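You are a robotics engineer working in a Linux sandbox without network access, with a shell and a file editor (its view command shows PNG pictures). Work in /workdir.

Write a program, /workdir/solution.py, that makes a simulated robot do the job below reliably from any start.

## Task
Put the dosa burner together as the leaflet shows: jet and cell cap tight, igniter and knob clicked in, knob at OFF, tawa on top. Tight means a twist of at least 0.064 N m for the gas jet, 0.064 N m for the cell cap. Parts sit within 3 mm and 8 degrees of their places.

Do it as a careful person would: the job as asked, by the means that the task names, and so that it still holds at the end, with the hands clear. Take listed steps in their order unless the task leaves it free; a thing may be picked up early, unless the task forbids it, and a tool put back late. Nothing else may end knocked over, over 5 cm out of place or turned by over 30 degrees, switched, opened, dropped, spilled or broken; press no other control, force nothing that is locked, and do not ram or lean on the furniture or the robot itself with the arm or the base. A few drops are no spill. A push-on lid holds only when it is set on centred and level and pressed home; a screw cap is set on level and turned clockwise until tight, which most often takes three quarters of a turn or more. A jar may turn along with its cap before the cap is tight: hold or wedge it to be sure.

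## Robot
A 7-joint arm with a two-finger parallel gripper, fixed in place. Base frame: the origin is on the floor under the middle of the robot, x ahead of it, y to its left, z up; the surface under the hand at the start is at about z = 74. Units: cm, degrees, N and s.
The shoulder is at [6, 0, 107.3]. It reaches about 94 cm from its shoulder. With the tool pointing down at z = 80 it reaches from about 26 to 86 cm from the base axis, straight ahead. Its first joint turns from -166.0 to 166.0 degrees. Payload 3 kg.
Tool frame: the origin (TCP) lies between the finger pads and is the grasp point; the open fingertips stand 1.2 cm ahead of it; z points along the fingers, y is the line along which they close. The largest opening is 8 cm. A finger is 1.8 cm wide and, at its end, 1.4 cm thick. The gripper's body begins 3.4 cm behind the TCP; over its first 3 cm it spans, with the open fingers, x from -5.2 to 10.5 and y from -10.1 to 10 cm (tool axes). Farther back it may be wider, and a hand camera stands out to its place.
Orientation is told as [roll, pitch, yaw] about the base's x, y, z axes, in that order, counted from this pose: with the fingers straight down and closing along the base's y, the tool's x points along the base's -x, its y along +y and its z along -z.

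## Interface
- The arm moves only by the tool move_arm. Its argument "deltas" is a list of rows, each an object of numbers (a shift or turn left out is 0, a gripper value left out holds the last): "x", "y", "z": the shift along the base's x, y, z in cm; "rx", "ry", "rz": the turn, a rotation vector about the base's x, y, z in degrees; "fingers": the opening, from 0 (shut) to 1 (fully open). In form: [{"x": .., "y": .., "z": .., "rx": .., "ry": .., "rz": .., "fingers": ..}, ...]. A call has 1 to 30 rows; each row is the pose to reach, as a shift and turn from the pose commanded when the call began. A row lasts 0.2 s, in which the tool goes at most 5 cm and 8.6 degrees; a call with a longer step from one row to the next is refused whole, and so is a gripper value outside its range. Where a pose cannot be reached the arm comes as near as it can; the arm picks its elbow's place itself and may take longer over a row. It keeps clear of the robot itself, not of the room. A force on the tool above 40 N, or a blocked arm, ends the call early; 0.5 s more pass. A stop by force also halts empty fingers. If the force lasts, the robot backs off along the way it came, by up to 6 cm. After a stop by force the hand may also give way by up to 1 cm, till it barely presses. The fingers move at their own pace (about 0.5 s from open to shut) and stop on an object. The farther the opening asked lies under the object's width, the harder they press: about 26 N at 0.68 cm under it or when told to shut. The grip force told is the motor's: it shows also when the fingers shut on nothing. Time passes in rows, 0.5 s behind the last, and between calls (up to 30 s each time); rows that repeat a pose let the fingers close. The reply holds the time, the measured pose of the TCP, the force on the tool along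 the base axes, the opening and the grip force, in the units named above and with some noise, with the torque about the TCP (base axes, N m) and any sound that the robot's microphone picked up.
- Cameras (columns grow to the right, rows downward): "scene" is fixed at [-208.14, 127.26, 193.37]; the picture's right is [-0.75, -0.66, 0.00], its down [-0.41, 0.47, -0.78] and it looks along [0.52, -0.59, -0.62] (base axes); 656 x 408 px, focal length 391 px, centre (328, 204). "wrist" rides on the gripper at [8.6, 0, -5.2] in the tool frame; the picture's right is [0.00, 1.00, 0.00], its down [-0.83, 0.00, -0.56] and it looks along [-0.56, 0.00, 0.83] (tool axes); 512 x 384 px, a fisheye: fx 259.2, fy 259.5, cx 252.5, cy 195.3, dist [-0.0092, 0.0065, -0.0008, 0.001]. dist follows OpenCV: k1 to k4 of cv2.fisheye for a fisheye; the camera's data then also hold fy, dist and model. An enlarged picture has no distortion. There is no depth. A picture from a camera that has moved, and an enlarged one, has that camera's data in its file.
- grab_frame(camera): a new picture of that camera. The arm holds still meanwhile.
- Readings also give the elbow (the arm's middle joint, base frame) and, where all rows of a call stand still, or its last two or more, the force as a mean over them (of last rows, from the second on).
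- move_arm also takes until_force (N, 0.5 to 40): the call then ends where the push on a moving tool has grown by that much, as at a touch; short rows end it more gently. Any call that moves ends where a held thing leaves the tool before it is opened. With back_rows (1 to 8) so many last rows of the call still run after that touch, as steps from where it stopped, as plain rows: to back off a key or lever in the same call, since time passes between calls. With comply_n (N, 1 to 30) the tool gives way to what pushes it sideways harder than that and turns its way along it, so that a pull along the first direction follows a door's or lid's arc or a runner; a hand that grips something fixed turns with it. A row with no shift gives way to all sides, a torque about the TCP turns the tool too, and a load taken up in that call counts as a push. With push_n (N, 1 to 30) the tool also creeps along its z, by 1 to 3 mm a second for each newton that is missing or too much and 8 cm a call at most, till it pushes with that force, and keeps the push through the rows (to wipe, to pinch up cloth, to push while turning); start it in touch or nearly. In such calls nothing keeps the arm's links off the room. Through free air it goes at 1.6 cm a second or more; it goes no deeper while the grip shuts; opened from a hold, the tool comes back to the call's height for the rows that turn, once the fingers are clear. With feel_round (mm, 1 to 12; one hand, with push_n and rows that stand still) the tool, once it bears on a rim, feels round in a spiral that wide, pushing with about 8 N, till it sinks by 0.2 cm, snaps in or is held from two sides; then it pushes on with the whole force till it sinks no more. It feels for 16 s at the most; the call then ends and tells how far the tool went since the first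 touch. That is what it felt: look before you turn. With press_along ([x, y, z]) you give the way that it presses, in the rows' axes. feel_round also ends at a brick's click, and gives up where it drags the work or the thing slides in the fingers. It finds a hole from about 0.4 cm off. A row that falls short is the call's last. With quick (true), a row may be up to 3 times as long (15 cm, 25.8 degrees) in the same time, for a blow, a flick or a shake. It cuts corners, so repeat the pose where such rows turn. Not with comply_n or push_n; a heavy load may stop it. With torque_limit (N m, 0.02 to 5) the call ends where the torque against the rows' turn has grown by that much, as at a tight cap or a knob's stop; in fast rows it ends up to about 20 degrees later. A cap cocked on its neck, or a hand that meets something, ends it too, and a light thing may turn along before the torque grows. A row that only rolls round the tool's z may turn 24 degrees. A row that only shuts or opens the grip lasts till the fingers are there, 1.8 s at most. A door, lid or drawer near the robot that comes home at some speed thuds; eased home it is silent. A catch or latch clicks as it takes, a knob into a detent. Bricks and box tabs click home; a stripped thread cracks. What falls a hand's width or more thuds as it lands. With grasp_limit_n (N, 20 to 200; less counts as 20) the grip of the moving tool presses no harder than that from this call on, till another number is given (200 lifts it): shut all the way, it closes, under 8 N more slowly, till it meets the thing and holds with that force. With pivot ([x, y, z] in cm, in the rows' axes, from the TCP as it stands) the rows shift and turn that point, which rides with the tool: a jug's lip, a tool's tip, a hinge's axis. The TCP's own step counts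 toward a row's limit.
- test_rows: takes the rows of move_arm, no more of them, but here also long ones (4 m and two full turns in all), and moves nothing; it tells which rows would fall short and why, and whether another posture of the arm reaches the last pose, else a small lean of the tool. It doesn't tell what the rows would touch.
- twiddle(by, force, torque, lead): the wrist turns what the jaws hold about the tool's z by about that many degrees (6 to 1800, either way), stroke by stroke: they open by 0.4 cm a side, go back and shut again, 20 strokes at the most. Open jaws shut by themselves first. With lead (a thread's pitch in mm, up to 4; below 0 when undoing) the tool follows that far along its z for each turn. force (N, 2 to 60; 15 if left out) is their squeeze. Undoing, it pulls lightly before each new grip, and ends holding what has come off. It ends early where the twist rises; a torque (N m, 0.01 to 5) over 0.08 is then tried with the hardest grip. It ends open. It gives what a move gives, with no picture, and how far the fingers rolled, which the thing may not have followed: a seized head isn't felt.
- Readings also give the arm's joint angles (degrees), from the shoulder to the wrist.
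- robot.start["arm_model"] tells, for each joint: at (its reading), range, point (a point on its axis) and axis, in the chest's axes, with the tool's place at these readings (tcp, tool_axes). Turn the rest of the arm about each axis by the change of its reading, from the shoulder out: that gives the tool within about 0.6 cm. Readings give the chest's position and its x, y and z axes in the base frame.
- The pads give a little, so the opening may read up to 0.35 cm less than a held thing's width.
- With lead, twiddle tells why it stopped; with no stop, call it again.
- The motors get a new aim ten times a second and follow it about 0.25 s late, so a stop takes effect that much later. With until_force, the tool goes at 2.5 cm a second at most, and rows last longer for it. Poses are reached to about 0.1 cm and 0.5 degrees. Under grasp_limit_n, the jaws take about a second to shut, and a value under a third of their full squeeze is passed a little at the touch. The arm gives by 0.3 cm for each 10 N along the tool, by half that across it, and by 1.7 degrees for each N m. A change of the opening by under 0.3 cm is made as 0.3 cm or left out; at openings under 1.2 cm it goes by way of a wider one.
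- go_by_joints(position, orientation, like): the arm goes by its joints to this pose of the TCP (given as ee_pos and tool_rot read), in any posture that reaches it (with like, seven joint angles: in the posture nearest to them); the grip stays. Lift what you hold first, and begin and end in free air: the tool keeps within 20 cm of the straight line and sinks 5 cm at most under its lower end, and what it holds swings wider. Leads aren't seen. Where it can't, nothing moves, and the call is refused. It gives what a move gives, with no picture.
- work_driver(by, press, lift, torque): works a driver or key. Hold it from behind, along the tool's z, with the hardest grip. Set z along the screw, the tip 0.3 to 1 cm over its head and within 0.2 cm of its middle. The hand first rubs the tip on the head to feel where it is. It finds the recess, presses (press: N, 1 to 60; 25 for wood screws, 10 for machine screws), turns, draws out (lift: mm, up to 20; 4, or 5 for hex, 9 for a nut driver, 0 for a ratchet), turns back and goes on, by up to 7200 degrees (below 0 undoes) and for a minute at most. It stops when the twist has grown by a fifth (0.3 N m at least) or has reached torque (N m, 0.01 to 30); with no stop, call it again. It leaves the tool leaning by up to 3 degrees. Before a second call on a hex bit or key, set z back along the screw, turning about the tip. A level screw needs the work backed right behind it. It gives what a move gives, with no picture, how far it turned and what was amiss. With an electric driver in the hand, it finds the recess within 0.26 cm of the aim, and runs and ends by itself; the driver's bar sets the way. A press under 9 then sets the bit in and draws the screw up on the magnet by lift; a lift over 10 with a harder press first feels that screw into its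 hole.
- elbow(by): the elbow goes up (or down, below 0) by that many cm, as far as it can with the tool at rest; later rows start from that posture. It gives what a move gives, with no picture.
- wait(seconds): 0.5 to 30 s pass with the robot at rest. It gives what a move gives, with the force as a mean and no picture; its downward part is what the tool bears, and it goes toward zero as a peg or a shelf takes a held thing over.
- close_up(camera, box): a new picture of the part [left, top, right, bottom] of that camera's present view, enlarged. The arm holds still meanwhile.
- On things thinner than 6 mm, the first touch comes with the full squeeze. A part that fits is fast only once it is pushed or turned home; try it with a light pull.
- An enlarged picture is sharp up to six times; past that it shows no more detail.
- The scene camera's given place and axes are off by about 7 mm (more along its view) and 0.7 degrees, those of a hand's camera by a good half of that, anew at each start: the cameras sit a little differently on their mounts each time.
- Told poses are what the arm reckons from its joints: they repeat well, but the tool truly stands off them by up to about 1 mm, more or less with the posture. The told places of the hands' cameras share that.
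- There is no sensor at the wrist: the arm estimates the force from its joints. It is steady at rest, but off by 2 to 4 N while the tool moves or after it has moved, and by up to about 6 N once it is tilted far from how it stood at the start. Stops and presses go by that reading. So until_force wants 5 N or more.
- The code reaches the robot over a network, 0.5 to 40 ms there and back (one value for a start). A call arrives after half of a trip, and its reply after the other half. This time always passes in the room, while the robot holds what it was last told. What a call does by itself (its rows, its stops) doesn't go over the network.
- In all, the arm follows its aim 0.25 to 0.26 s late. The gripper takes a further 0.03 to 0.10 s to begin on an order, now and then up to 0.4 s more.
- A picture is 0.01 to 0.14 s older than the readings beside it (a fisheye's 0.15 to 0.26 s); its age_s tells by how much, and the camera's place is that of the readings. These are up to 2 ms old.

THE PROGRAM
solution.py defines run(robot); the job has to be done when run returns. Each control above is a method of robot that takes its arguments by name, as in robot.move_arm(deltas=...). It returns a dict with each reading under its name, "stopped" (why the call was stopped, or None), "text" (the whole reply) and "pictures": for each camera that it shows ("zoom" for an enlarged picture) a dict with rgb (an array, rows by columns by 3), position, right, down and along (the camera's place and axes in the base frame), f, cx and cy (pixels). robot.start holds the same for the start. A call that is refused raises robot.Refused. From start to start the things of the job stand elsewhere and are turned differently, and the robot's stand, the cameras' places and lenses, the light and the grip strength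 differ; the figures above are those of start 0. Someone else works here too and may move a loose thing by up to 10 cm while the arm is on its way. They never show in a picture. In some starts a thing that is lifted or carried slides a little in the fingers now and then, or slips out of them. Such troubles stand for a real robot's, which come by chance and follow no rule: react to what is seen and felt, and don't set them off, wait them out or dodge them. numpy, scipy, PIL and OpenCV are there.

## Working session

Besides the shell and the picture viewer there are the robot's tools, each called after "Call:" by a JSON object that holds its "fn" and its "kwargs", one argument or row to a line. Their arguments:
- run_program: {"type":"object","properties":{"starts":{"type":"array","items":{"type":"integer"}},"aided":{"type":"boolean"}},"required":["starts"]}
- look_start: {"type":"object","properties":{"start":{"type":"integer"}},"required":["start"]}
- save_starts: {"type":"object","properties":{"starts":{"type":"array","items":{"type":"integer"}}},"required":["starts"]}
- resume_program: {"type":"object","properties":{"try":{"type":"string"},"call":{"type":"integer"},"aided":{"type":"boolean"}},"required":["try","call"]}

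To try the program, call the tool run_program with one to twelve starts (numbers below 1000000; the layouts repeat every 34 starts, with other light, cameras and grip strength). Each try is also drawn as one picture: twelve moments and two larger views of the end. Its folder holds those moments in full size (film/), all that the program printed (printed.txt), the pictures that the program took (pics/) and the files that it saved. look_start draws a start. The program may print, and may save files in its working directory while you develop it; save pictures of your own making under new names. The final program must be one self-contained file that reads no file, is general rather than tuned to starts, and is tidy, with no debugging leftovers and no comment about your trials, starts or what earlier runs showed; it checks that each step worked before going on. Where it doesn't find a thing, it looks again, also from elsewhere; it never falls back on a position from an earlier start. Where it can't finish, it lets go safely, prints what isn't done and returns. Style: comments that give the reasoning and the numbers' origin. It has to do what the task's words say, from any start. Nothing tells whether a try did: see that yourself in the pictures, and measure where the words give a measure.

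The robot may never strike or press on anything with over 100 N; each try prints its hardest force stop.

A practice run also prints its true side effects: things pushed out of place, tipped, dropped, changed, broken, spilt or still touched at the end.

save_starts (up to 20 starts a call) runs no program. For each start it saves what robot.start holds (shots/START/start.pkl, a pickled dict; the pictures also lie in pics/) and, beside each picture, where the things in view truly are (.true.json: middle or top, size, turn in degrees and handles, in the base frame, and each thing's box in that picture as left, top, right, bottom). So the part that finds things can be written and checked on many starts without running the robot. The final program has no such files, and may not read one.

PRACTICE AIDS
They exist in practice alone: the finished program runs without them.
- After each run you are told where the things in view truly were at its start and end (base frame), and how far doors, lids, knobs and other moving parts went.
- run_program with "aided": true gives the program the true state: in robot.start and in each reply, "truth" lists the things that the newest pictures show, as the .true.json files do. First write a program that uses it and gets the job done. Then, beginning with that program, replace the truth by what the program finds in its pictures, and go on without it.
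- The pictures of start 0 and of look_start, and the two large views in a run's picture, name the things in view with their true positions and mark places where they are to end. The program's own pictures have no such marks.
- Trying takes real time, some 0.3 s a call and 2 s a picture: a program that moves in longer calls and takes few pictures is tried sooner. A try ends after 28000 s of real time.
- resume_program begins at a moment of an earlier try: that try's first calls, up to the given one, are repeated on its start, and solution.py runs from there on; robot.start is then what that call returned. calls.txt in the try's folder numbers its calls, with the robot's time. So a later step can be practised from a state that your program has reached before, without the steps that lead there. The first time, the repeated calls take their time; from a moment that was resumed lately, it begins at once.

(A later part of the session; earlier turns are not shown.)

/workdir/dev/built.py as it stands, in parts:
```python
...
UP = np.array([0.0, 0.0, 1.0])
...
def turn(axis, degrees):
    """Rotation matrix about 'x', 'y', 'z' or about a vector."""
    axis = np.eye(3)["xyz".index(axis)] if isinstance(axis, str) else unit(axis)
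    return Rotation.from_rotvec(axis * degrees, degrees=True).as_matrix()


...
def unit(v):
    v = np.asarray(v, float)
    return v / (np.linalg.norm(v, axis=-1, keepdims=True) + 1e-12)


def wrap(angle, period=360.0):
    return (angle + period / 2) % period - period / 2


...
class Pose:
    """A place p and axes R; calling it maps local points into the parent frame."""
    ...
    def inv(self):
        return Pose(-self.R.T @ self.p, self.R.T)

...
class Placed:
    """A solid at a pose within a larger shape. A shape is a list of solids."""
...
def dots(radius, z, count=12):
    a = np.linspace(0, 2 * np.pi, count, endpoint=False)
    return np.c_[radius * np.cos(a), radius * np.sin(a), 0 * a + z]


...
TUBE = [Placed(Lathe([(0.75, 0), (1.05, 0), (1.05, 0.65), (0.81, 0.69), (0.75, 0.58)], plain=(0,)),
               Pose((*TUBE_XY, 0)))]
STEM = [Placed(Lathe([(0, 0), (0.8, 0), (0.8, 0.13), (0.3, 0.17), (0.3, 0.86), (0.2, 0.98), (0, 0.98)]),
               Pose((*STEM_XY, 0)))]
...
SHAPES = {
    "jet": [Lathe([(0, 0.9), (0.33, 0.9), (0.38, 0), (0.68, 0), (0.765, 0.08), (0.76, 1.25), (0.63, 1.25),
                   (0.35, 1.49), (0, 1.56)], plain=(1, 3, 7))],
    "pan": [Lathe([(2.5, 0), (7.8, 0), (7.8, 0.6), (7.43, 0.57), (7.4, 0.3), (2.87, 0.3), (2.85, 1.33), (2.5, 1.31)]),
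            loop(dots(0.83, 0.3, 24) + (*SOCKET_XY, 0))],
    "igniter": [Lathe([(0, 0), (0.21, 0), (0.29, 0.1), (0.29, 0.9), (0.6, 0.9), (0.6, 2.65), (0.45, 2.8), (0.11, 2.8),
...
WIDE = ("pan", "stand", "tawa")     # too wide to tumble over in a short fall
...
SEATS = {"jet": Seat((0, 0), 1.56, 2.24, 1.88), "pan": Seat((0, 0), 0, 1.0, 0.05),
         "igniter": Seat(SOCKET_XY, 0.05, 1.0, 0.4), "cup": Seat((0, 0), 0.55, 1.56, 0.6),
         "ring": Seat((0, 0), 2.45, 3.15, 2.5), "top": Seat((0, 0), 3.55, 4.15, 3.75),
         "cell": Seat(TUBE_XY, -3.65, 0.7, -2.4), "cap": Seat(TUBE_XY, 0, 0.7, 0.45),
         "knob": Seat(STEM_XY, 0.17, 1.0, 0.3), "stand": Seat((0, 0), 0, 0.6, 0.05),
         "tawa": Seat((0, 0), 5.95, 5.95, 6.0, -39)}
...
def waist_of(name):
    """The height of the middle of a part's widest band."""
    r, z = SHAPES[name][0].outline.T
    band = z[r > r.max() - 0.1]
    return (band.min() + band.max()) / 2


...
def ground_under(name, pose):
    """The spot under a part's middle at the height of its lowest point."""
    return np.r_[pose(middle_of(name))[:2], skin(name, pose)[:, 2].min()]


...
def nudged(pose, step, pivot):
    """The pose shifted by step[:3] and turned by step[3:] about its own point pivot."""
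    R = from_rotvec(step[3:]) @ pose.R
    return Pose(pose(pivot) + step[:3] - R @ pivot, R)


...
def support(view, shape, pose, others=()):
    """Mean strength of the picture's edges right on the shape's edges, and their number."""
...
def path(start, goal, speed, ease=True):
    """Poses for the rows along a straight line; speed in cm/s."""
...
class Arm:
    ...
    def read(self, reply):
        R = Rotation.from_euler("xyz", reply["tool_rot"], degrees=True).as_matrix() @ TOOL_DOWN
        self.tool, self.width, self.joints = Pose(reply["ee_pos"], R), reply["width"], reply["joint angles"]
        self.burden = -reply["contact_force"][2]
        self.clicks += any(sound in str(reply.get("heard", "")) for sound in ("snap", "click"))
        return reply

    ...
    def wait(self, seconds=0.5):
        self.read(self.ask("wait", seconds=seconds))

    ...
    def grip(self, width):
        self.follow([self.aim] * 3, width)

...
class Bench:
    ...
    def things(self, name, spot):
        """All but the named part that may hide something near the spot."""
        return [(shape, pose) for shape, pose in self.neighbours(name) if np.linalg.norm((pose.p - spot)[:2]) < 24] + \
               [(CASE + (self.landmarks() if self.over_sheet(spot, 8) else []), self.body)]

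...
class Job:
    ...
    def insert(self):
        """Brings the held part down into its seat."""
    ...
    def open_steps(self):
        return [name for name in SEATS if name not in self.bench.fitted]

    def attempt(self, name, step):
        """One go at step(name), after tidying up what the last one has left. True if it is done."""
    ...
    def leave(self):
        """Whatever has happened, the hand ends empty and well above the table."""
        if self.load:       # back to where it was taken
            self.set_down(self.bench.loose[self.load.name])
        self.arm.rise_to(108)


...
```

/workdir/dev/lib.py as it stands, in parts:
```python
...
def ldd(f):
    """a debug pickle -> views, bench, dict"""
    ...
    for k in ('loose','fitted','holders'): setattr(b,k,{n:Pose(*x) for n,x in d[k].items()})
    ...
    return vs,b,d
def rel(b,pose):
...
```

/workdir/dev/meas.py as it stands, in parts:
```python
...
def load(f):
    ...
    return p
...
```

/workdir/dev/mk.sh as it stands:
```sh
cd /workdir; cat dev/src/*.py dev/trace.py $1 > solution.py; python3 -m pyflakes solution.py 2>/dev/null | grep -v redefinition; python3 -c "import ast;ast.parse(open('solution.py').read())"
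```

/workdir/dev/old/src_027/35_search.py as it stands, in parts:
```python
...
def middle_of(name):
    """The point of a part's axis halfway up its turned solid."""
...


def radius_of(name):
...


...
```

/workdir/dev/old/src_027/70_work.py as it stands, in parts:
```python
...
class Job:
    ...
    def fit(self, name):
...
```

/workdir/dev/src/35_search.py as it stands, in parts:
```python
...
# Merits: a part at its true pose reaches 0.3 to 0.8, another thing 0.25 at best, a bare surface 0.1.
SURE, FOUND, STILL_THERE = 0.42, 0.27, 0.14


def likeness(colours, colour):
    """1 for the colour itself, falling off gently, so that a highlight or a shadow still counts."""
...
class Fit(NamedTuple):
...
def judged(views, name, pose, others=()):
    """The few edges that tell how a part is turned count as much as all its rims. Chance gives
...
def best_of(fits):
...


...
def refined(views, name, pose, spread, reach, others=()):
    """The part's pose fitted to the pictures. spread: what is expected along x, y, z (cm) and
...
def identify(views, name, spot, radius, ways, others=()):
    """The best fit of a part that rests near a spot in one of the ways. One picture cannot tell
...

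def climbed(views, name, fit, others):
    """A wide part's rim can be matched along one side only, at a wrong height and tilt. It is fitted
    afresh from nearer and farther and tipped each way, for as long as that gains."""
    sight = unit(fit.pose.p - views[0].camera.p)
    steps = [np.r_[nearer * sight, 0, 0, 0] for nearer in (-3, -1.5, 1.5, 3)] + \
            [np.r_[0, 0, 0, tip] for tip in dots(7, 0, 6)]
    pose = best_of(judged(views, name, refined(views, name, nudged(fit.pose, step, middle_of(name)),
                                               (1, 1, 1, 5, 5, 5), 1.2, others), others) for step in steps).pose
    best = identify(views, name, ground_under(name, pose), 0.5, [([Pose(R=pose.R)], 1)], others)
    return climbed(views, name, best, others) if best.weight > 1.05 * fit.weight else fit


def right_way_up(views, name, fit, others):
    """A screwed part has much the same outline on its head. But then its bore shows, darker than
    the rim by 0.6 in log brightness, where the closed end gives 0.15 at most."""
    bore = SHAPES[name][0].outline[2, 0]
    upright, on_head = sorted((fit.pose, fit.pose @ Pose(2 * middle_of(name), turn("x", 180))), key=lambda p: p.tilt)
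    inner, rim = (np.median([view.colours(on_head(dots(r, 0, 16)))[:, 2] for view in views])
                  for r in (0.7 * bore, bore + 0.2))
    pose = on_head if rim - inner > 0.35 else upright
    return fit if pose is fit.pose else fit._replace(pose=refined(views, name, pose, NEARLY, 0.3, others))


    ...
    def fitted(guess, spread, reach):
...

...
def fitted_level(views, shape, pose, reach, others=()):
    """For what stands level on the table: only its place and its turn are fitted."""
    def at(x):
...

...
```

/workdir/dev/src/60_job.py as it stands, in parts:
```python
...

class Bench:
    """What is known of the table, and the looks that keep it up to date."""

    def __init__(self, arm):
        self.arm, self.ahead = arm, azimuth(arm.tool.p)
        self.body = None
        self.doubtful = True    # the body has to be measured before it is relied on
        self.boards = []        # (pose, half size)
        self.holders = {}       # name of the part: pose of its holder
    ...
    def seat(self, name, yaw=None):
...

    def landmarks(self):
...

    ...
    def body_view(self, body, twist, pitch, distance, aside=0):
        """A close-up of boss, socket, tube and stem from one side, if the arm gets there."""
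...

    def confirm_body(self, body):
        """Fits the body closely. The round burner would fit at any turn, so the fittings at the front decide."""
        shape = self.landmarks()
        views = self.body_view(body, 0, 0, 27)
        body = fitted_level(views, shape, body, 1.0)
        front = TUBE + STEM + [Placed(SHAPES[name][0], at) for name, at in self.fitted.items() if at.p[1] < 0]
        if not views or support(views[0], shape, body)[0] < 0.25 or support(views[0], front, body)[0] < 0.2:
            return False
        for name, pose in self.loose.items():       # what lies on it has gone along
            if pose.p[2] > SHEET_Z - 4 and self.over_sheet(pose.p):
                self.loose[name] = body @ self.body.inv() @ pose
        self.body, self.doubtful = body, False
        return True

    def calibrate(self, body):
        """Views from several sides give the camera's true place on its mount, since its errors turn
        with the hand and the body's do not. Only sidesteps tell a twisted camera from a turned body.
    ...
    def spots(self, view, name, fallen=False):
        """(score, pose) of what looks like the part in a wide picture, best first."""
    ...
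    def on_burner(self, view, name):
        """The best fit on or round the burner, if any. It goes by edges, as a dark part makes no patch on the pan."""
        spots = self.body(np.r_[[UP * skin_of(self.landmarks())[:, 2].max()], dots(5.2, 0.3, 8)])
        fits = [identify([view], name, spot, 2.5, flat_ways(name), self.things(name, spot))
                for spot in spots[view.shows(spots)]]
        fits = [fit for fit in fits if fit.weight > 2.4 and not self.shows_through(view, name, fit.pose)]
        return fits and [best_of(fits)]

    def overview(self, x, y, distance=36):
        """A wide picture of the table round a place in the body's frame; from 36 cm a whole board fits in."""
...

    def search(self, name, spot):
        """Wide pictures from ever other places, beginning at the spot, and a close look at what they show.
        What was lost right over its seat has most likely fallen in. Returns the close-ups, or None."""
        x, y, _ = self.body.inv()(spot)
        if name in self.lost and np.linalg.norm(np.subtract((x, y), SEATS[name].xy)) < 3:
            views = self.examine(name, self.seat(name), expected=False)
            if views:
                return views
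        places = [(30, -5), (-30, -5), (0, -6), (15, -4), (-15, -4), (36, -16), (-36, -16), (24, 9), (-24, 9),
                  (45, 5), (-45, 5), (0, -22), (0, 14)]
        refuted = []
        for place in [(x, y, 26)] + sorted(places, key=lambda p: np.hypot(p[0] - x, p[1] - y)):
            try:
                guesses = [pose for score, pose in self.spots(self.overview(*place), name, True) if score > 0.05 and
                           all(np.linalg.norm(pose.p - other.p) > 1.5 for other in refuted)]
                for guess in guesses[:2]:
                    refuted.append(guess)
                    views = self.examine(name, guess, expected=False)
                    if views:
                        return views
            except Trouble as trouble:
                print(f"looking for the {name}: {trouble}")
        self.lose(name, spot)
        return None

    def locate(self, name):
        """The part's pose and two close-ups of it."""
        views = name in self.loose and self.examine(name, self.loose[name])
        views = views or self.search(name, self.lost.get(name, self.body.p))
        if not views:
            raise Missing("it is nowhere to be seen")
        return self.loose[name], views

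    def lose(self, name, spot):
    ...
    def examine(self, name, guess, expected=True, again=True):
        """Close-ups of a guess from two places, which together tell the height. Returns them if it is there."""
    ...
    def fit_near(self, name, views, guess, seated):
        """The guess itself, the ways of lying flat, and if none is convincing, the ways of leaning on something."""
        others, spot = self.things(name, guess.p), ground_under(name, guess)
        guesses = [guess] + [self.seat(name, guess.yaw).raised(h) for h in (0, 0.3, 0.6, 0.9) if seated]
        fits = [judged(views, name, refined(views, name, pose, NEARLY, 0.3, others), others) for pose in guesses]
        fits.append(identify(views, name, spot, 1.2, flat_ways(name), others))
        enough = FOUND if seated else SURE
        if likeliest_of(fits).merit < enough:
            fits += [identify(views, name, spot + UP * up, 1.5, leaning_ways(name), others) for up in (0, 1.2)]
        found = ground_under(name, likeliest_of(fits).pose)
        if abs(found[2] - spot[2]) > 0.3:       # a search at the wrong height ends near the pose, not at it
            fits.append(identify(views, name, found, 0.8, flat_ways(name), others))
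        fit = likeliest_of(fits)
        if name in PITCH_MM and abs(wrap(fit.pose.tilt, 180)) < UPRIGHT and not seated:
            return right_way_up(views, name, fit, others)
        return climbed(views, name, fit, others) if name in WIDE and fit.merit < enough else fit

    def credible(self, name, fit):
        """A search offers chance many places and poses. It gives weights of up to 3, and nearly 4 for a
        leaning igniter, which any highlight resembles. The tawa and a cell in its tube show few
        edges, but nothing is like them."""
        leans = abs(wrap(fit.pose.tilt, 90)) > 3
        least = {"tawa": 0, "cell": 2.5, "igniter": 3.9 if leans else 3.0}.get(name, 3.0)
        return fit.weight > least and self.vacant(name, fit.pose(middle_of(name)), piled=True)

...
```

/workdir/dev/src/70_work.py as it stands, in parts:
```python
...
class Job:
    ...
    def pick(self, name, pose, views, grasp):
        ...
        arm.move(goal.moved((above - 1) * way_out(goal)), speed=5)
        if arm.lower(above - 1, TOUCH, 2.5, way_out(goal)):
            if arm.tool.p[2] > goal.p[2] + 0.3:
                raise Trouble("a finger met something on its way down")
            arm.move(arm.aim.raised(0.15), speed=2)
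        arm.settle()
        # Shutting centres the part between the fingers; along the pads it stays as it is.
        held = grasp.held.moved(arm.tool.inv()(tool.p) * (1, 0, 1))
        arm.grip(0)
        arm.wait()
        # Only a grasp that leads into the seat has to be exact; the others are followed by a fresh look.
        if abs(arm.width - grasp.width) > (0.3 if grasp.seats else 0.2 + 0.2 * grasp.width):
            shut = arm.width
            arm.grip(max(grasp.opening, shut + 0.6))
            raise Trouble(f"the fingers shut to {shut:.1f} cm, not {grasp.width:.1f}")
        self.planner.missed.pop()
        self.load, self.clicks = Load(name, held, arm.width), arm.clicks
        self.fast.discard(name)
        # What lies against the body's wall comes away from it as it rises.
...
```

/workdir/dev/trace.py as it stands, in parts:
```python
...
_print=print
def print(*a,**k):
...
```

View /workdir/dev/m.png

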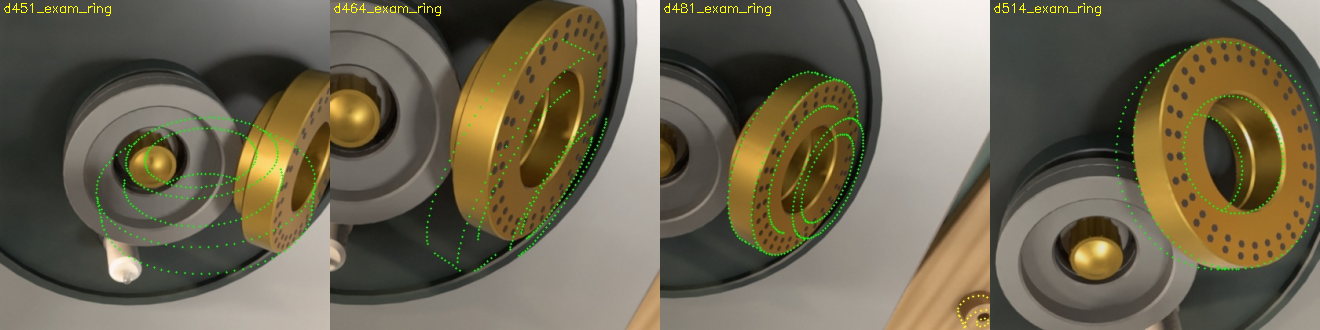

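```bash
cd /workdir && python3 - <<'EOF'
import sys; sys.path.insert(0,'dev'); from ed import *
s=open('dev/src/35_search.py').read()
a=s.index('def climbed'); b=s.index('def right_way_up')
s=s[:a]+'''def flipped(pose, height):
    """Turned over about the point of its axis at this height."""
    return pose @ Pose(2 * height * UP, turn("x", 180))


def climbed(views, name, fit, others):
    """A big rim can be matched along one side only, at a wrong height and tilt, or upside down. It is fitted
    afresh from nearer and farther, tipped each way and turned over, for as long as that gains."""
    size, sight = min(1.0, radius_of(name) / 6), unit(fit.pose.p - views[0].camera.p)
    steps = [np.r_[nearer * size * sight, 0, 0, 0] for nearer in (-3, -1.5, 1.5, 3)] + \\
            [np.r_[0, 0, 0, tip] for tip in dots(7 / size, 0, 6)]
    starts = [nudged(pose, step, middle_of(name)) for step in steps
              for pose in (fit.pose, flipped(fit.pose, waist_of(name)))[:1 if name in WIDE else 2]]
    pose = best_of(judged(views, name, refined(views, name, start, (1, 1, 1, 5, 5, 5), 1.2 * size, others), others)
                   for start in starts).pose
    best = identify(views, name, ground_under(name, pose), 0.5, [([Pose(R=pose.R)], 1)], others)
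    return climbed(views, name, best, others) if best.weight > 1.05 * fit.weight else fit


'''+s[b:]
open('dev/src/35_search.py','w').write(s)
sub('35_search.py','fit.pose @ Pose(2 * middle_of(name), turn("x", 180))), key=lambda p: p.tilt)','flipped(fit.pose, middle_of(name)[2])), key=lambda pose: pose.tilt)')
EOF
cd dev; cat > t57.py <<'EOF'
from lib import *
import sys,time
for f in sorted(glob.glob('../runs/'+sys.argv[1]))[int(sys.argv[2]):int(sys.argv[3])]:
    vs,b,d=ldd(f); name=d['name']; o=b.things(name,d['pose'].p); t=time.time()
    f0=judged(vs,name,d['pose'],o); fit=climbed(vs,name,f0,o); T=d['truth'][name]
    print(f[8:-4],f'{f0.merit:.2f} {f0.weight:.1f} {f0.pose.tilt:.0f} -> {fit.merit:.2f} {fit.weight:.1f}',rel(b,fit.pose),'T',b.body.inv()(T['centre']).round(1),T['tilt'],f'{time.time()-t:.0f}s',flush=True)
EOF
python3 t57.py '050_start138/d*exam_ring.pkl' 1 12 > /tmp/a.txt & python3 t57.py '043_start120/d[567]*exam_top.pkl' 1 20 > /tmp/b.txt; wait; cat /tmp/a.txt /tmp/b.txt
```

```text
050_start138/d451_exam_ring 0.14 1.8 95 -> 0.14 1.8 [-0.52 -1.79  5.34] tilt 95.2 yaw -70.9 T [-4.4 -0.8  2.5] 49 4s
050_start138/d464_exam_ring 0.18 2.3 126 -> 0.18 2.3 [-5.15  0.    4.5 ] tilt 126.0 yaw 173.4 T [-4.4 -0.8  2.5] 49 4s
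050_start138/d471_exam_ring 0.17 1.7 88 -> 0.17 1.7 [-2.58 -0.64  2.89] tilt 88.4 yaw -118.7 T [-4.4 -0.8  2.5] 49 4s
050_start138/d481_exam_ring 0.24 3.5 131 -> 0.35 4.6 [-3.77 -0.63  1.97] tilt 49.0 yaw 10.0 T [-4.4 -0.8  2.5] 49 8s
050_start138/d488_exam_ring 0.21 3.0 141 -> 0.33 4.4 [-3.77 -0.62  1.97] tilt 49.1 yaw 10.1 T [-4.4 -0.8  2.5] 49 8s
050_start138/d498_exam_ring 0.14 1.5 129 -> 0.15 1.7 [-5.23  2.68  2.87] tilt 129.8 yaw 141.8 T [-4.4 -0.8  2.5] 49 6s
050_start138/d514_exam_ring 0.26 3.1 41 -> 0.40 5.3 [-3.77 -0.6   1.98] tilt 49.1 yaw 10.2 T [-4.4 -0.8  2.5] 49 8s
050_start138/d544_exam_ring 0.14 1.6 125 -> 0.14 1.6 [-0.4  -0.43  5.87] tilt 124.8 yaw 45.6 T [-4.4 -0.7  2.5] 49 4s
050_start138/d557_exam_ring 0.24 3.6 131 -> 0.34 4.6 [-3.77 -0.59  1.98] tilt 49.1 yaw 10.1 T [-4.4 -0.7  2.5] 49 8s
050_start138/d564_exam_ring 0.19 2.7 145 -> 0.19 2.7 [-4.85 -0.25  4.3 ] tilt 145.5 yaw -12.6 T [-4.4 -0.7  2.5] 49 4s
050_start138/d580_exam_ring 0.31 1.8 1 -> 0.27 3.7 [-0.1   0.06  3.48] tilt 171.8 yaw 47.3 T [-4.4 -0.7  2.5] 49 11s
043_start120/d546_exam_top 0.09 0.2 90 -> 0.09 0.2 [24.6   7.28 -4.63] tilt 90.9 yaw 89.0 T [-0.7 -1.9  5. ] 0 5s
043_start120/d554_exam_top 0.14 1.1 93 -> 0.14 1.1 [ 9.34 -3.3   1.68] tilt 93.1 yaw -98.2 T [-0.7 -1.9  5. ] 0 3s
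043_start120/d564_exam_top 0.20 1.4 66 -> 0.20 1.4 [0.36 2.74 1.73] tilt 65.9 yaw -114.6 T [-0.7 -1.9  5. ] 0 3s
043_start120/d571_exam_top 0.09 0.2 118 -> 0.09 0.2 [21.32  5.98 -2.63] tilt 117.6 yaw 122.8 T [-0.7 -1.9  5. ] 0 2s
043_start120/d582_exam_top 0.21 1.8 115 -> 0.21 1.8 [ 0.83 -2.07  3.33] tilt 114.6 yaw 142.6 T [-0.7 -1.9  5. ] 0 2s
043_start120/d589_exam_top 0.15 1.3 114 -> 0.15 1.3 [-6.59  2.83  2.09] tilt 113.6 yaw 159.6 T [-0.7 -1.9  5. ] 0 2s
043_start120/d599_exam_top 0.36 2.0 25 -> 0.36 2.0 [-1.    1.41  1.75] tilt 25.2 yaw 123.3 T [-0.7 -1.9  5. ] 0 3s
043_start120/d606_exam_top 0.03 0.1 28 -> 0.03 0.1 [ 2.97 15.23 -5.41] tilt 27.8 yaw 43.5 T [-0.7 -1.9  5. ] 0 3s
043_start120/d616_exam_top 0.27 2.3 92 -> 0.32 2.5 [1.04 2.31 1.09] tilt 90.5 yaw -90.6 T [-0.7 -1.9  5. ] 0 5s
043_start120/d624_exam_top 0.11 1.0 124 -> 0.11 1.0 [ 16.54 -19.03  -4.67] tilt 124.1 yaw 85.7 T [-0.7 -1.9  5. ] 0 3s
043_start120/d634_exam_top 0.15 1.5 115 -> 0.15 1.5 [ -7.73 -15.35   2.47] tilt 114.8 yaw -162.1 T [-0.7 -1.9  5. ] 0 3s
043_start120/d641_exam_top 0.14 0.8 99 -> 0.14 0.8 [27.39 -2.55 -3.86] tilt 98.8 yaw 81.2 T [-0.7 -1.9  5. ] 0 2s
043_start120/d651_exam_top 0.17 1.3 66 -> 0.17 1.3 [6.38 0.2  2.92] tilt 66.1 yaw -164.2 T [-0.7 -1.9  5. ] 0 3s
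043_start120/d658_exam_top 0.18 1.4 77 -> 0.18 1.4 [6.66 1.91 1.29] tilt 77.1 yaw -156.6 T [-0.7 -1.9  5. ] 0 3s
043_start120/d668_exam_top 0.27 2.7 88 -> 0.27 2.7 [ 1.52 -2.38  2.85] tilt 87.8 yaw -57.5 T [-0.7 -1.9  5. ] 0 2s
043_start120/d677_exam_top 0.09 0.7 59 -> 0.09 0.7 [-7.48 12.02 -4.44] tilt 59.1 yaw 90.2 T [-0.7 -1.9  5. ] 0 2s
043_start120/d689_exam_top 0.08 0.7 114 -> 0.08 0.7 [ 15.04 -28.47  -3.93] tilt 114.1 yaw 88.1 T [-0.7 -1.9  5. ] 0 1s
043_start120/d697_exam_top 0.19 1.7 116 -> 0.21 1.8 [ -6.   -13.67   0.77] tilt 67.6 yaw -93.3 T [-0.7 -1.9  5. ] 0 4s
043_start120/d707_exam_top 0.18 1.4 59 -> 0.18 1.4 [4.65 3.39 2.66] tilt 58.6 yaw -119.9 T [-0.7 -1.9  5. ] 0 2s
```

```bash
cd /workdir && python3 - <<'EOF'
import sys; sys.path.insert(0,'dev'); from ed import *
sub('60_job.py','''        return climbed(views, name, fit, others) if name in WIDE and fit.merit < enough else fit
''','''        promising = name in WIDE or radius_of(name) > 2 and fit.weight > PROMISING
        return climbed(views, name, fit, others) if promising and fit.merit < enough else fit
''')
sub('60_job.py','fit.weight > 2.4 and not','fit.weight > PROMISING and not')
sub('35_search.py','''0.42, 0.27, 0.14
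''','''0.42, 0.27, 0.14
# Weights: a part in plain view reaches 3.5 to 10, chance seldom 2.4 and at most 3.
PROMISING, BEYOND_CHANCE = 2.4, 3.0
''')
s=open('dev/src/60_job.py').read()
a=s.index('        """A search offers chance'); b=s.index('        return fit.weight > least')
s=s[:a]+'''        """A search offers chance many places and poses, most of all for a leaning igniter, which any highlight
        resembles. The tawa and a cell in its tube show few edges, but nothing is like them."""
        leans = abs(wrap(fit.pose.tilt, 90)) > 3
        least = {"tawa": 0, "cell": PROMISING, "igniter": BEYOND_CHANCE + 0.9 * leans}.get(name, BEYOND_CHANCE)
'''+s[b:]
a=s.index('    def confirm_body'); b=s.index('        for name, pose in self.loose.items():       # what lies')
s=s[:a]+'''    def confirm_body(self, body):
        """Fits the body closely. The round burner would fit at any turn, and the tawa may cover it,
        so the fittings at the front decide."""
        views = self.body_view(body, 0, 0, 27)
        if not views:
            return False
        shape, others = self.landmarks(), [(SHAPES[name], self.loose[name]) for name in WIDE if name in self.loose]
        front = TUBE + STEM + [Placed(SHAPES[name][0], at) for name, at in self.fitted.items() if at.p[1] < 0]
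        body = fitted_level(views, shape, body, 1.0, others)
        if support(views[0], shape, body, others)[0] < 0.25:
            body, least = fitted_level(views, front, body, 0.5, others), 0.4
        else:
            least = 0.2
        if support(views[0], front, body, others)[0] < least:
            return False
'''+s[b:]
open('dev/src/60_job.py','w').write(s)
sub('70_work.py','''        arm.grip(0)
        arm.wait()
        # Only a grasp''','''        if name == "tawa":      # on average it comes to rest 0.07 farther from the hand than it was taken
            held = held @ Pose((-0.07, 0, 0))
        arm.grip(0)
        arm.wait()
        # Only a grasp''')
EOF
ls dev/*.py | tr '\n' ' '; cat dev/x_res*.py 2>/dev/null | head -40; grep -v "spots\|widebody\|test_rows" runs/050_start132/trace.txt | sed -n '/DROP pan/,/===== pan/p' | cut -c1-150
```

```text
dev/base0.py dev/built.py dev/dbg.py dev/ed.py dev/exp1.py dev/exp10.py dev/exp11.py dev/exp12.py dev/exp13.py dev/exp14.py dev/exp15.py dev/exp2.py dev/exp3.py dev/exp4.py dev/exp5.py dev/exp6.py dev/exp7.py dev/exp8.py dev/exp9.py dev/expbase.py dev/jets.py dev/lib.py dev/meas.py dev/mont.py dev/rims.py dev/state.py dev/summ.py dev/survey.py dev/t1.py dev/t10.py dev/t11.py dev/t12.py dev/t13.py dev/t14.py dev/t15.py dev/t16.py dev/t17.py dev/t18.py dev/t19.py dev/t2.py dev/t20.py dev/t21.py dev/t22.py dev/t23.py dev/t24.py dev/t25.py dev/t26.py dev/t27.py dev/t28.py dev/t29.py dev/t3.py dev/t30.py dev/t31.py dev/t32.py dev/t33.py dev/t34.py dev/t35.py dev/t36.py dev/t37.py dev/t38.py dev/t4.py dev/t40.py dev/t41.py dev/t42.py dev/t43.py dev/t5.py dev/t50.py dev/t51.py dev/t52.py dev/t53.py dev/t54.py dev/t55.py dev/t56.py dev/t57.py dev/t6.py dev/t7.py dev/t8.py dev/t9.py dev/trace.py dev/truth.py dev/x_drop.py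 dev/x_drop2.py dev/x_esc.py dev/x_ign.py dev/x_jet.py dev/x_probe.py dev/x_res.py def _run(robot):
    job=Job(robot); b=job.bench
    b.fitted={n:level((0,0,SEATS[n].home)) for n in('jet','pan')}
    b.find_body(); b.lost['igniter']=b.body((-25.4,7.5,-5.6))
    s=b.search; b.search=lambda *a:None; b.survey(); del b.search
    b.loose.pop('igniter',None); b.lost['igniter']=b.body((-25.4,7.5,-5.6))
    while job.open_steps()[0] in('igniter','cup') and job.goes[job.open_steps()[0]]<16: job.attempt(job.open_steps()[0],job.advance)
    job.leave()
150 DROP pan 18 24 [-3.8  -1.02  4.62] tilt 0.0 yaw 5.3
152 !!!! pan: the arm stopped on its way: the held thing left the tool (injected)
153 LOST pan [ 0.01 -0.04  4.63]
      body DOUBT [0. 0.] 0.15 n 185
165 body True (array([50.27, 32.61, 81.25]), -42.3) [0.15 0.32 0.22 0.   0.17 0.9 ] [ 0.03 -0.05]
      body DOUBT [0. 0.] 0.16 n 185
172 exam pan [ 0.16 -0.67  5.06] tilt 23.9 yaw -31.6 m 0.17 w 2.4 T [-4.  -1.1 -0.5] 15 4 twist 3 cpu 25 SEATED
172 LOST pan [ 0. -0.  0.]
186 body True (array([50.26, 32.61, 81.25]), -42.3) [0.15 0.32 0.22 0.   0.17 0.9 ] [ 0.03 -0.05]
193 exam pan [-3.79 -1.    2.04] tilt 15.0 yaw 5.1 m 0.45 w 8.3 T [-4.  -1.1 -0.5] 15 4 twist 3 cpu 19 
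193 REOPEN ['pan', 'igniter', 'cup', 'ring', 'top', 'cell', 'cap', 'knob', 'stand', 'tawa']
200 exam pan [-3.79 -1.    2.02] tilt 14.9 yaw 4.9 m 0.46 w 8.4 T [-4.  -1.1 -0.5] 15 4 twist 3 cpu 1 
      grasp 5.7 (0, 0) askew [0. 0. 0.] twist -16 lean 15 open 7.1 cost 0.0 room 1.03 sunk 0.00 seat cpu 1
217 look2 pan [ 0.   -0.01  0.02] m 0.38
228 inhand pan  [-0.   -0.03  0.01] [0.07 0.1  0.38] m 0.24 w 5.63
232   lower True [-0.    0.02  0.01] tilt 0.1 yaw 0.0 twist -16 lean 0
243 exam pan [ 0.04  0.02 -0.03] tilt 0.4 yaw -0.8 m 0.34 w 5.9 T [ 0.  0. -0.] 0 0 twist 3 cpu 2 SEATED
243 ===== pan True t=419
```

```bash
cd /workdir && python3 - <<'EOF'
s=open('dev/src/60_job.py').read()
a=s.index('    def search('); b=s.index('    def locate(')
s=s[:a]+'''    def guesses(self, name, spot):
        """Poses that a part missed at this spot may have. Lost right over its seat, it has most likely
        fallen in. Then come wide pictures of the spot and of places all over the table, nearest first."""
        x, y, _ = self.body.inv()(spot)
        if name in self.lost and np.linalg.norm(np.subtract((x, y), SEATS[name].xy)) < 3:
            yield self.seat(name)
        offered = []
        for place in [(x, y, 26)] + sorted(LOOKOUTS, key=lambda p: np.hypot(p[0] - x, p[1] - y)):
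            with suppress(Trouble):     # a place may be out of reach
                fresh = [pose for score, pose in self.spots(self.overview(*place), name, True)
                         if score > 0.05 and all(np.linalg.norm(pose.p - other.p) > 1.5 for other in offered)]
                offered += fresh[:2]
                yield from fresh[:2]

    def search(self, name, spot):
        """A close look at one guess after the other. Returns the close-ups of the part, or None."""
        for guess in self.guesses(name, spot):
            with suppress(Trouble):
                views = self.examine(name, guess, expected=False)
                if views:
                    return views
            self.lose(name, spot)
        self.lose(name, spot)
        return None

'''+s[b:]
s=s.replace('''class Bench:''','''# Places in the body's frame from which wide pictures cover the table twice over.
LOOKOUTS = [(30, -5), (-30, -5), (0, -6), (15, -4), (-15, -4), (36, -16), (-36, -16), (24, 9), (-24, 9),
            (45, 5), (-45, 5), (0, -22), (0, 14)]


class Bench:''')
open('dev/src/60_job.py','w').write(s)
EOF
cat > dev/x_res.py <<'EOF'
def _run(robot):
    job=Job(robot); b=job.bench; d=pickle.loads(STATE)
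    job.arm.mount,job.arm.tint=d['mount'],d['tint']; b.body=Pose(*d['body']); b.doubtful=False
    for k in ('loose','fitted','holders'): setattr(b,k,{n:Pose(*x) for n,x in d[k].items()})
    b.boards=[(Pose(*p),h) for p,h in d['boards']]; job.fast=set(b.fitted)&{'jet','cap','igniter','knob'}
    name=d['name']
    if LOST: b.lose(name,b.seat(name).p)
    while name in job.open_steps() and job.goes[name]<10: job.attempt(name,job.advance)
    job.leave(); _print(job.open_steps())
EOF
cat > dev/mkres.sh <<'EOF'
# usage: mkres.sh pkl LOST
python3 - "$1" "$2" > /tmp/x.py <<'PY'
import pickle,sys
d=pickle.load(open(sys.argv[1],'rb')); d.pop('views'); d.pop('truth')
print('STATE=',repr(pickle.dumps(d))); print('LOST=',sys.argv[2])
PY
cat dev/x_res.py >> /tmp/x.py; bash dev/mk.sh /tmp/x.py
EOF
bash dev/mkres.sh runs/050_start136/d1286_exam_tawa.pkl False
```

```text
(no output)
```

Call:
{"fn": "resume_program", "kwargs": {
  "try": "050_start136",
  "call": 1286,
  "aided": true
}}

```text
start 136: the program ran to its end; ended at 2153 s after 39 calls; force stops 0; side effects: none; picture: runs/051_start136/film.png
truly, at the start (base frame, cm): steel burner body middle [49.6, 39.7, 78.7], turned -45.0 degrees; drip pan middle [14.9, 59.9, 75.7], turned -131.0 degrees; burner cup middle [38.5, 57.0, 76.3], turned -46.0 degrees; flame ring middle [32.4, 51.0, 75.8], turned -46.0 degrees; burner top middle [29.7, 43.3, 75.7], turned 43.0 degrees; round pan stand middle [33.2, 73.1, 78.0], turned -46.0 degrees; igniter cell middle [74.2, 8.6, 77.5], turned -40.0 degrees; black iron tawa middle [71.5, 20.2, 77.4], turned -130.0 degrees; gas jet middle [29.1, 55.0, 75.7], turned -41.0 degrees; spark igniter middle [44.4, 67.2, 75.6], turned 65.0 degrees; cell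 cap middle [56.6, 14.9, 75.9], turned -40.0 degrees
truly, at the end (base frame, cm): steel burner body middle [49.6, 39.6, 78.7], turned -45.0 degrees; drip pan middle [50.6, 40.7, 81.9], turned -45.0 degrees; round pan stand middle [50.7, 40.6, 84.2], turned 136.0 degrees; black iron tawa middle [51.4, 34.0, 89.6], turned -84.0 degrees; gas knob middle [47.0, 26.8, 82.7], turned -45.0 degrees; cell cap middle [36.8, 37.0, 82.1], turned -20.0 degrees
[]
```

```bash
cd /workdir; cut -c1-150 runs/051*/trace.txt; bash dev/mkres.sh runs/050_start138/d451_exam_ring.pkl True
```

```text
8 exam tawa [-0.29  0.2   5.99] tilt 0.5 yaw -38.7 m 0.41 w 3.8 T [-0.2  0.2  6. ] 0 -39 twist 3 cpu 1 SEATED
11 body True (array([50.58, 40.66, 81.25]), -44.9) [-0.07 -0.04  0.27 -0.04  0.13  0.28] [-0.   -0.01]
      grasp 2.2 (8,) askew [0. 0. 0.] twist 65 lean 8 open 3.6 cost 0.0 room 2.87 sunk 0.00 seat cpu 0
14 look2 tawa [-0.03 -0.01  0.05] m 0.37
28   lower True [-0.03  0.08  6.45] tilt 1.2 yaw -38.9 twist 65 lean 9
39 exam tawa [0.08 0.01 5.96] tilt 0.3 yaw -38.8 m 0.42 w 3.8 T [0.1 0.  6. ] 0 -39 twist 4 cpu 1 SEATED
39 ===== tawa True t=2153
real 75.4700677394867 cpu 9.388340449
```

Call:
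{"fn": "resume_program", "kwargs": {
  "try": "050_start138",
  "call": 451,
  "aided": true
}}

```text
start 138: the program ran to its end; ended at 1056 s after 153 calls; force stops 0; side effects: none; picture: runs/052_start138/film.png
truly, at the start (base frame, cm): steel burner body middle [42.2, 45.9, 78.7], turned -46.0 degrees; drip pan middle [10.6, 69.6, 75.7], turned -55.0 degrees; burner cup middle [29.4, 63.2, 76.3], turned -55.0 degrees; flame ring middle [22.3, 59.6, 75.8], turned 135.0 degrees; burner top middle [16.0, 53.5, 75.7], turned -55.0 degrees; round pan stand middle [26.8, 79.9, 78.0], turned -55.0 degrees; igniter cell middle [66.3, 18.7, 77.5], turned -45.0 degrees; black iron tawa middle [64.7, 30.5, 77.4], turned -135.0 degrees; gas jet middle [24.6, 66.0, 75.7], turned -55.0 degrees; spark igniter middle [35.6, 70.5, 75.6], turned 81.0 degrees; gas knob middle [60.5, 13.9, 76.2], turned -45.0 degrees; cell cap middle [49.4, 26.5, 75.9], turned -45.0 degrees; parts board middle [64.2, 30.1, 75.1], turned -45.0 degrees
truly, at the end (base frame, cm): steel burner body middle [42.2, 45.9, 78.7], turned -47.0 degrees; drip pan middle [43.2, 46.9, 81.9], turned -47.0 degrees; burner cup middle [43.2, 46.8, 83.1], turned -83.0 degrees; flame ring middle [43.2, 46.8, 84.6], turned 3.0 degrees; burner top middle [15.8, 53.3, 75.7], turned -55.0 degrees; round pan stand middle [26.7, 79.7, 78.0], turned -55.0 degrees; igniter cell middle [66.3, 18.7, 77.5], turned -45.0 degrees; black iron tawa middle [64.7, 30.5, 77.4], turned -135.0 degrees; gas jet middle [43.2, 46.8, 83.5], turned -167.0 degrees; spark igniter middle [46.3, 49.8, 83.0], turned -137.0 degrees; gas knob middle [60.5, 13.9, 76.2], turned -45.0 degrees; cell cap middle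 [49.4, 26.5, 75.9], turned -45.0 degrees; parts board middle [21.9, 70.3, 75.1], turned -56.0 degrees
['top', 'cell', 'cap', 'knob', 'stand', 'tawa']
```

```bash
cd /workdir; cut -c1-150 runs/052*/trace.txt | head -50
```

```text
1 LOST ring [0.   0.   2.45]
8 exam ring [-1.53 -1.41  4.3 ] tilt 59.1 yaw -111.9 m 0.17 w 1.5 T [-4.4 -0.8 -1.2] 49 144 twist 3 cpu 16 SEATED
8 LOST ring [-0.01  0.01  2.45]
8 LOST ring [-0.01  0.01  2.45]
11 spots ring 0.04[-3.3  1.   2.9]90 0.03[-1.1  0.6  3. ]90 0.02[14.8 19.2 -5.6]180 T [-4.4 -0.8 -1.2] 49 144 cpu 9
14 spots ring 0.05[-4.4  2.   1.7]180 0.05[-2.2  2.4  3. ]90 T [-4.4 -0.8 -1.2] 49 144 cpu 5
21 exam ring [-5.12  0.    4.54] tilt 126.1 yaw 172.8 m 0.18 w 2.2 T [-4.4 -0.8 -1.2] 49 144 twist 3 cpu 15 
21 LOST ring [-4.41  2.03  1.69]
21 LOST ring [-0.01  0.01  2.45]
28 exam ring [-2.57 -1.46  4.01] tilt 90.5 yaw -104.6 m 0.17 w 1.8 T [-4.4 -0.8 -1.2] 49 144 twist 3 cpu 14 
28 LOST ring [-2.24  2.38  2.97]
28 LOST ring [-0.01  0.01  2.45]
31 spots ring 0.05[-3.5 -2.5 -0. ]0 0.04[ 3.8 11.9 -4.3]90 0.03[ 8.8 11.8 -4.3]90 0.02[-5.5 -1.7 -0. ]0 T [-4.4 -0.8 -1.2] 49 144 cpu 7
34 spots ring 0.06[-11.9   8.6  -4.3]90 0.06[-2.9  2.  -0. ]0 0.04[-5.4 -0.   1.7]180 0.00[-11.2   5.1  -7.2]0 T [-4.4 -0.8 -1.2] 49 144 cpu 6
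42 exam ring [-14.36   8.96  -2.83] tilt 96.9 yaw -9.2 m 0.03 w 0.3 T [-4.4 -0.8 -1.2] 49 144 twist -43 cpu 20 
42 LOST ring [-11.89   8.58  -4.3 ]
42 LOST ring [-0.01  0.01  2.45]
50 exam ring [-1.81  0.75  2.76] tilt 92.5 yaw 30.0 m 0.21 w 1.8 T [-4.4 -0.8 -1.2] 49 144 twist 3 cpu 14 
50 LOST ring [-2.9   1.97 -0.03]
50 LOST ring [-0.01  0.01  2.45]
53 spots ring 0.06[-0.1 -0.3  1.7]180 0.03[-3.2  0.7  2.9]90 T [-4.4 -0.8 -1.2] 49 144 cpu 7
60 exam ring [ 0.33 -0.12  0.91] tilt 11.5 yaw -33.4 m 0.26 w 2.4 T [-4.4 -0.8 -1.2] 49 144 twist 3 cpu 15 
60 LOST ring [-0.12 -0.26  1.67]
60 LOST ring [-0.01  0.01  2.45]
63 spots ring 0.07[-2.8  2.2 -0.1]0 0.06[-4.3  2.5 -0. ]0 0.00[-7.5 14.4 -7.2]0 0.00[-3.9 14.5 -7.2]0 T [-4.4 -0.8 -1.2] 49 144 cpu 5
66 spots ring 0.05[-1.5 -0.6  2.9]90 0.03[-5.6 -0.3  1.7]180 0.03[-15.1   3.2  -4.3]90 0.00[-12.2   3.5  -7.2]0 T [-4.4 -0.8 -1.2] 49 144 cpu 7
69 spots ring 0.15[-4.3 -0.6  0.3]0 0.08[-4.3 -0.7  0. ]0 0.03[-0.5  1.   2.9]90 0.01[-54.   22.   -5.6]180 T [-4.4 -0.8 -1.2] 49 144 cpu 7
76 exam ring [-3.77 -0.6   1.98] tilt 49.3 yaw 10.1 m 0.40 w 5.3 T [-4.4 -0.8 -1.2] 49 144 twist -42 cpu 24 
      grasp 5.8 (45, 0) askew [0. 0. 0.] twist 87 lean 4 open 7.2 cost 0.0 room 1.67 sunk 0.00 SPOT cpu 1
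95 look2 ring [ 0.   -0.02  0.06] m 0.42
108   lower True [ -0.04 -12.29   0.03] tilt 0.1 yaw -73.5 twist -0 lean 45
      113 go_by_joints [-58.7, 46.2, 102.4, 152.6, -112.6, 29.8, 78.5] -> [-20.8, 22.4, 67.6, 111.9, -74.3, 42.3, 51.9]
      114 go_by_joints [-20.8, 22.4, 67.6, 111.9, -74.3, 42.3, 51.9] -> [9.9, -0.7, 40.3, 106.5, -37.3, 55.2, 26.0]
      115 go_by_joints [9.9, -0.7, 40.3, 106.5, -37.3, 55.2, 26.0] -> [52.0, -24.1, 1.6, 136.1, 0.4, 67.8, -0.4]
123 exam ring [ -0.04 -12.17  -0.07] tilt 0.4 yaw -73.5 m 0.44 w 5.6 T [ -0.1 -12.2  -0. ] 0 65 twist 4 cpu 2 
      grasp 5.8 (0, 0) askew [0. 0. 0.] twist 17 lean 0 open 7.2 cost 0.0 room 0.99 sunk 0.00 seat cpu 0
126 look2 ring [-0.    0.01 -0.07] m 0.46
137 inhand ring  [0.01 0.   0.02] [-0.03 -0.18  0.  ] m 0.49 w 5.83
141   lower True [-0.01  0.    2.47] tilt 0.1 yaw -90.1 twist 2 lean 0
152 exam ring [ 0.03 -0.02  2.49] tilt 0.3 yaw -90.1 m 0.48 w 6.2 T [ 0.1 -0.   2.5] 0 49 twist 3 cpu 3 SEATED
152 ===== ring True t=1051
real 473.15684032440186 cpu 186.457503082
```

```bash
cd /workdir; ls runs | tail -3; cp -r dev/src dev/old/src_052; awk 'length>120{print FILENAME":"FNR": "$0}' dev/src/*.py | sed 's/dev.src.//'
```

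```text
050_start139
051_start136
052_start138
30_vision.py:84:     for inner, outer, back, front, half in ((0, 1.5, -0.9, 1.2, 1.0), (0.7, 2.1, -1.7, -0.6, 1.1), (1.3, 2.9, -3.4, -1.5, 1.2)):
35_search.py:247:     found = [best_shift(view, landmarks + SHEET, pose @ level((0, 0, 0), flip + twist) @ Pose((0, half - SHEET_BACK, 0)),
55_room.py:165:                                  cost=grasp.cost + abs(shift) + abs(skew) / 25 + abs(lean) / 10 + cost_of_roll * abs(roll))
55_room.py:190:                [other for way in ends for other in eased(name, pose, way, (0,), (0,), 0.6)]    # a high pad misses its end
60_job.py:81:         return next((pose.raised(z - low) for z in (TABLE_Z, BOARD_Z, SHEET_Z) if abs(z - low) < 0.25 and not in_holder), pose)
60_job.py:110:             if cost < best[0] and all(reachable(side) and clearance(side, FULL_WIDTH, points) > 1.2 for side in stereo(tool, 3)):
60_job.py:382:                 if score > 0.15 and np.linalg.norm(new.p - pose.p) < 14 and judged([view], name, new, others).merit > old + 0.1:
70_work.py:54:             rest = 0 if pose.tilt < rights_itself else 90 if abs(pose.tilt - 90) < 12 else 180 if pose.tilt > 168 else None
70_work.py:56:             askew = abs(wrap(foot_bearing(pose) - azimuth(spot) - 16, 360 if name in LONG else 180)) if rest == 90 else 0
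70_work.py:58:                 no_gain = (there and abs(rest - now.tilt) < 20) + self.turns.count((name, quarters(now), quarters(pose)))
70_work.py:120:             cost += 1.5 * sum(np.linalg.norm(tool.p - other.p) < 1 and np.linalg.norm(to_rotvec(tool.R @ other.R.T)) < 20
70_work.py:221:         away = unit((pose(middle_of(name)) - wall) * (1, 1, 0)) if walled and bench.over_sheet(low, 0.8).any() else 0 * UP
70_work.py:345:             if name in PITCH_MM and (held.tilt < 176.5 or abs(held.p[0]) > 0.15 or held.p[2] > TIP + HOLDS[name][0] + 0.35):
```

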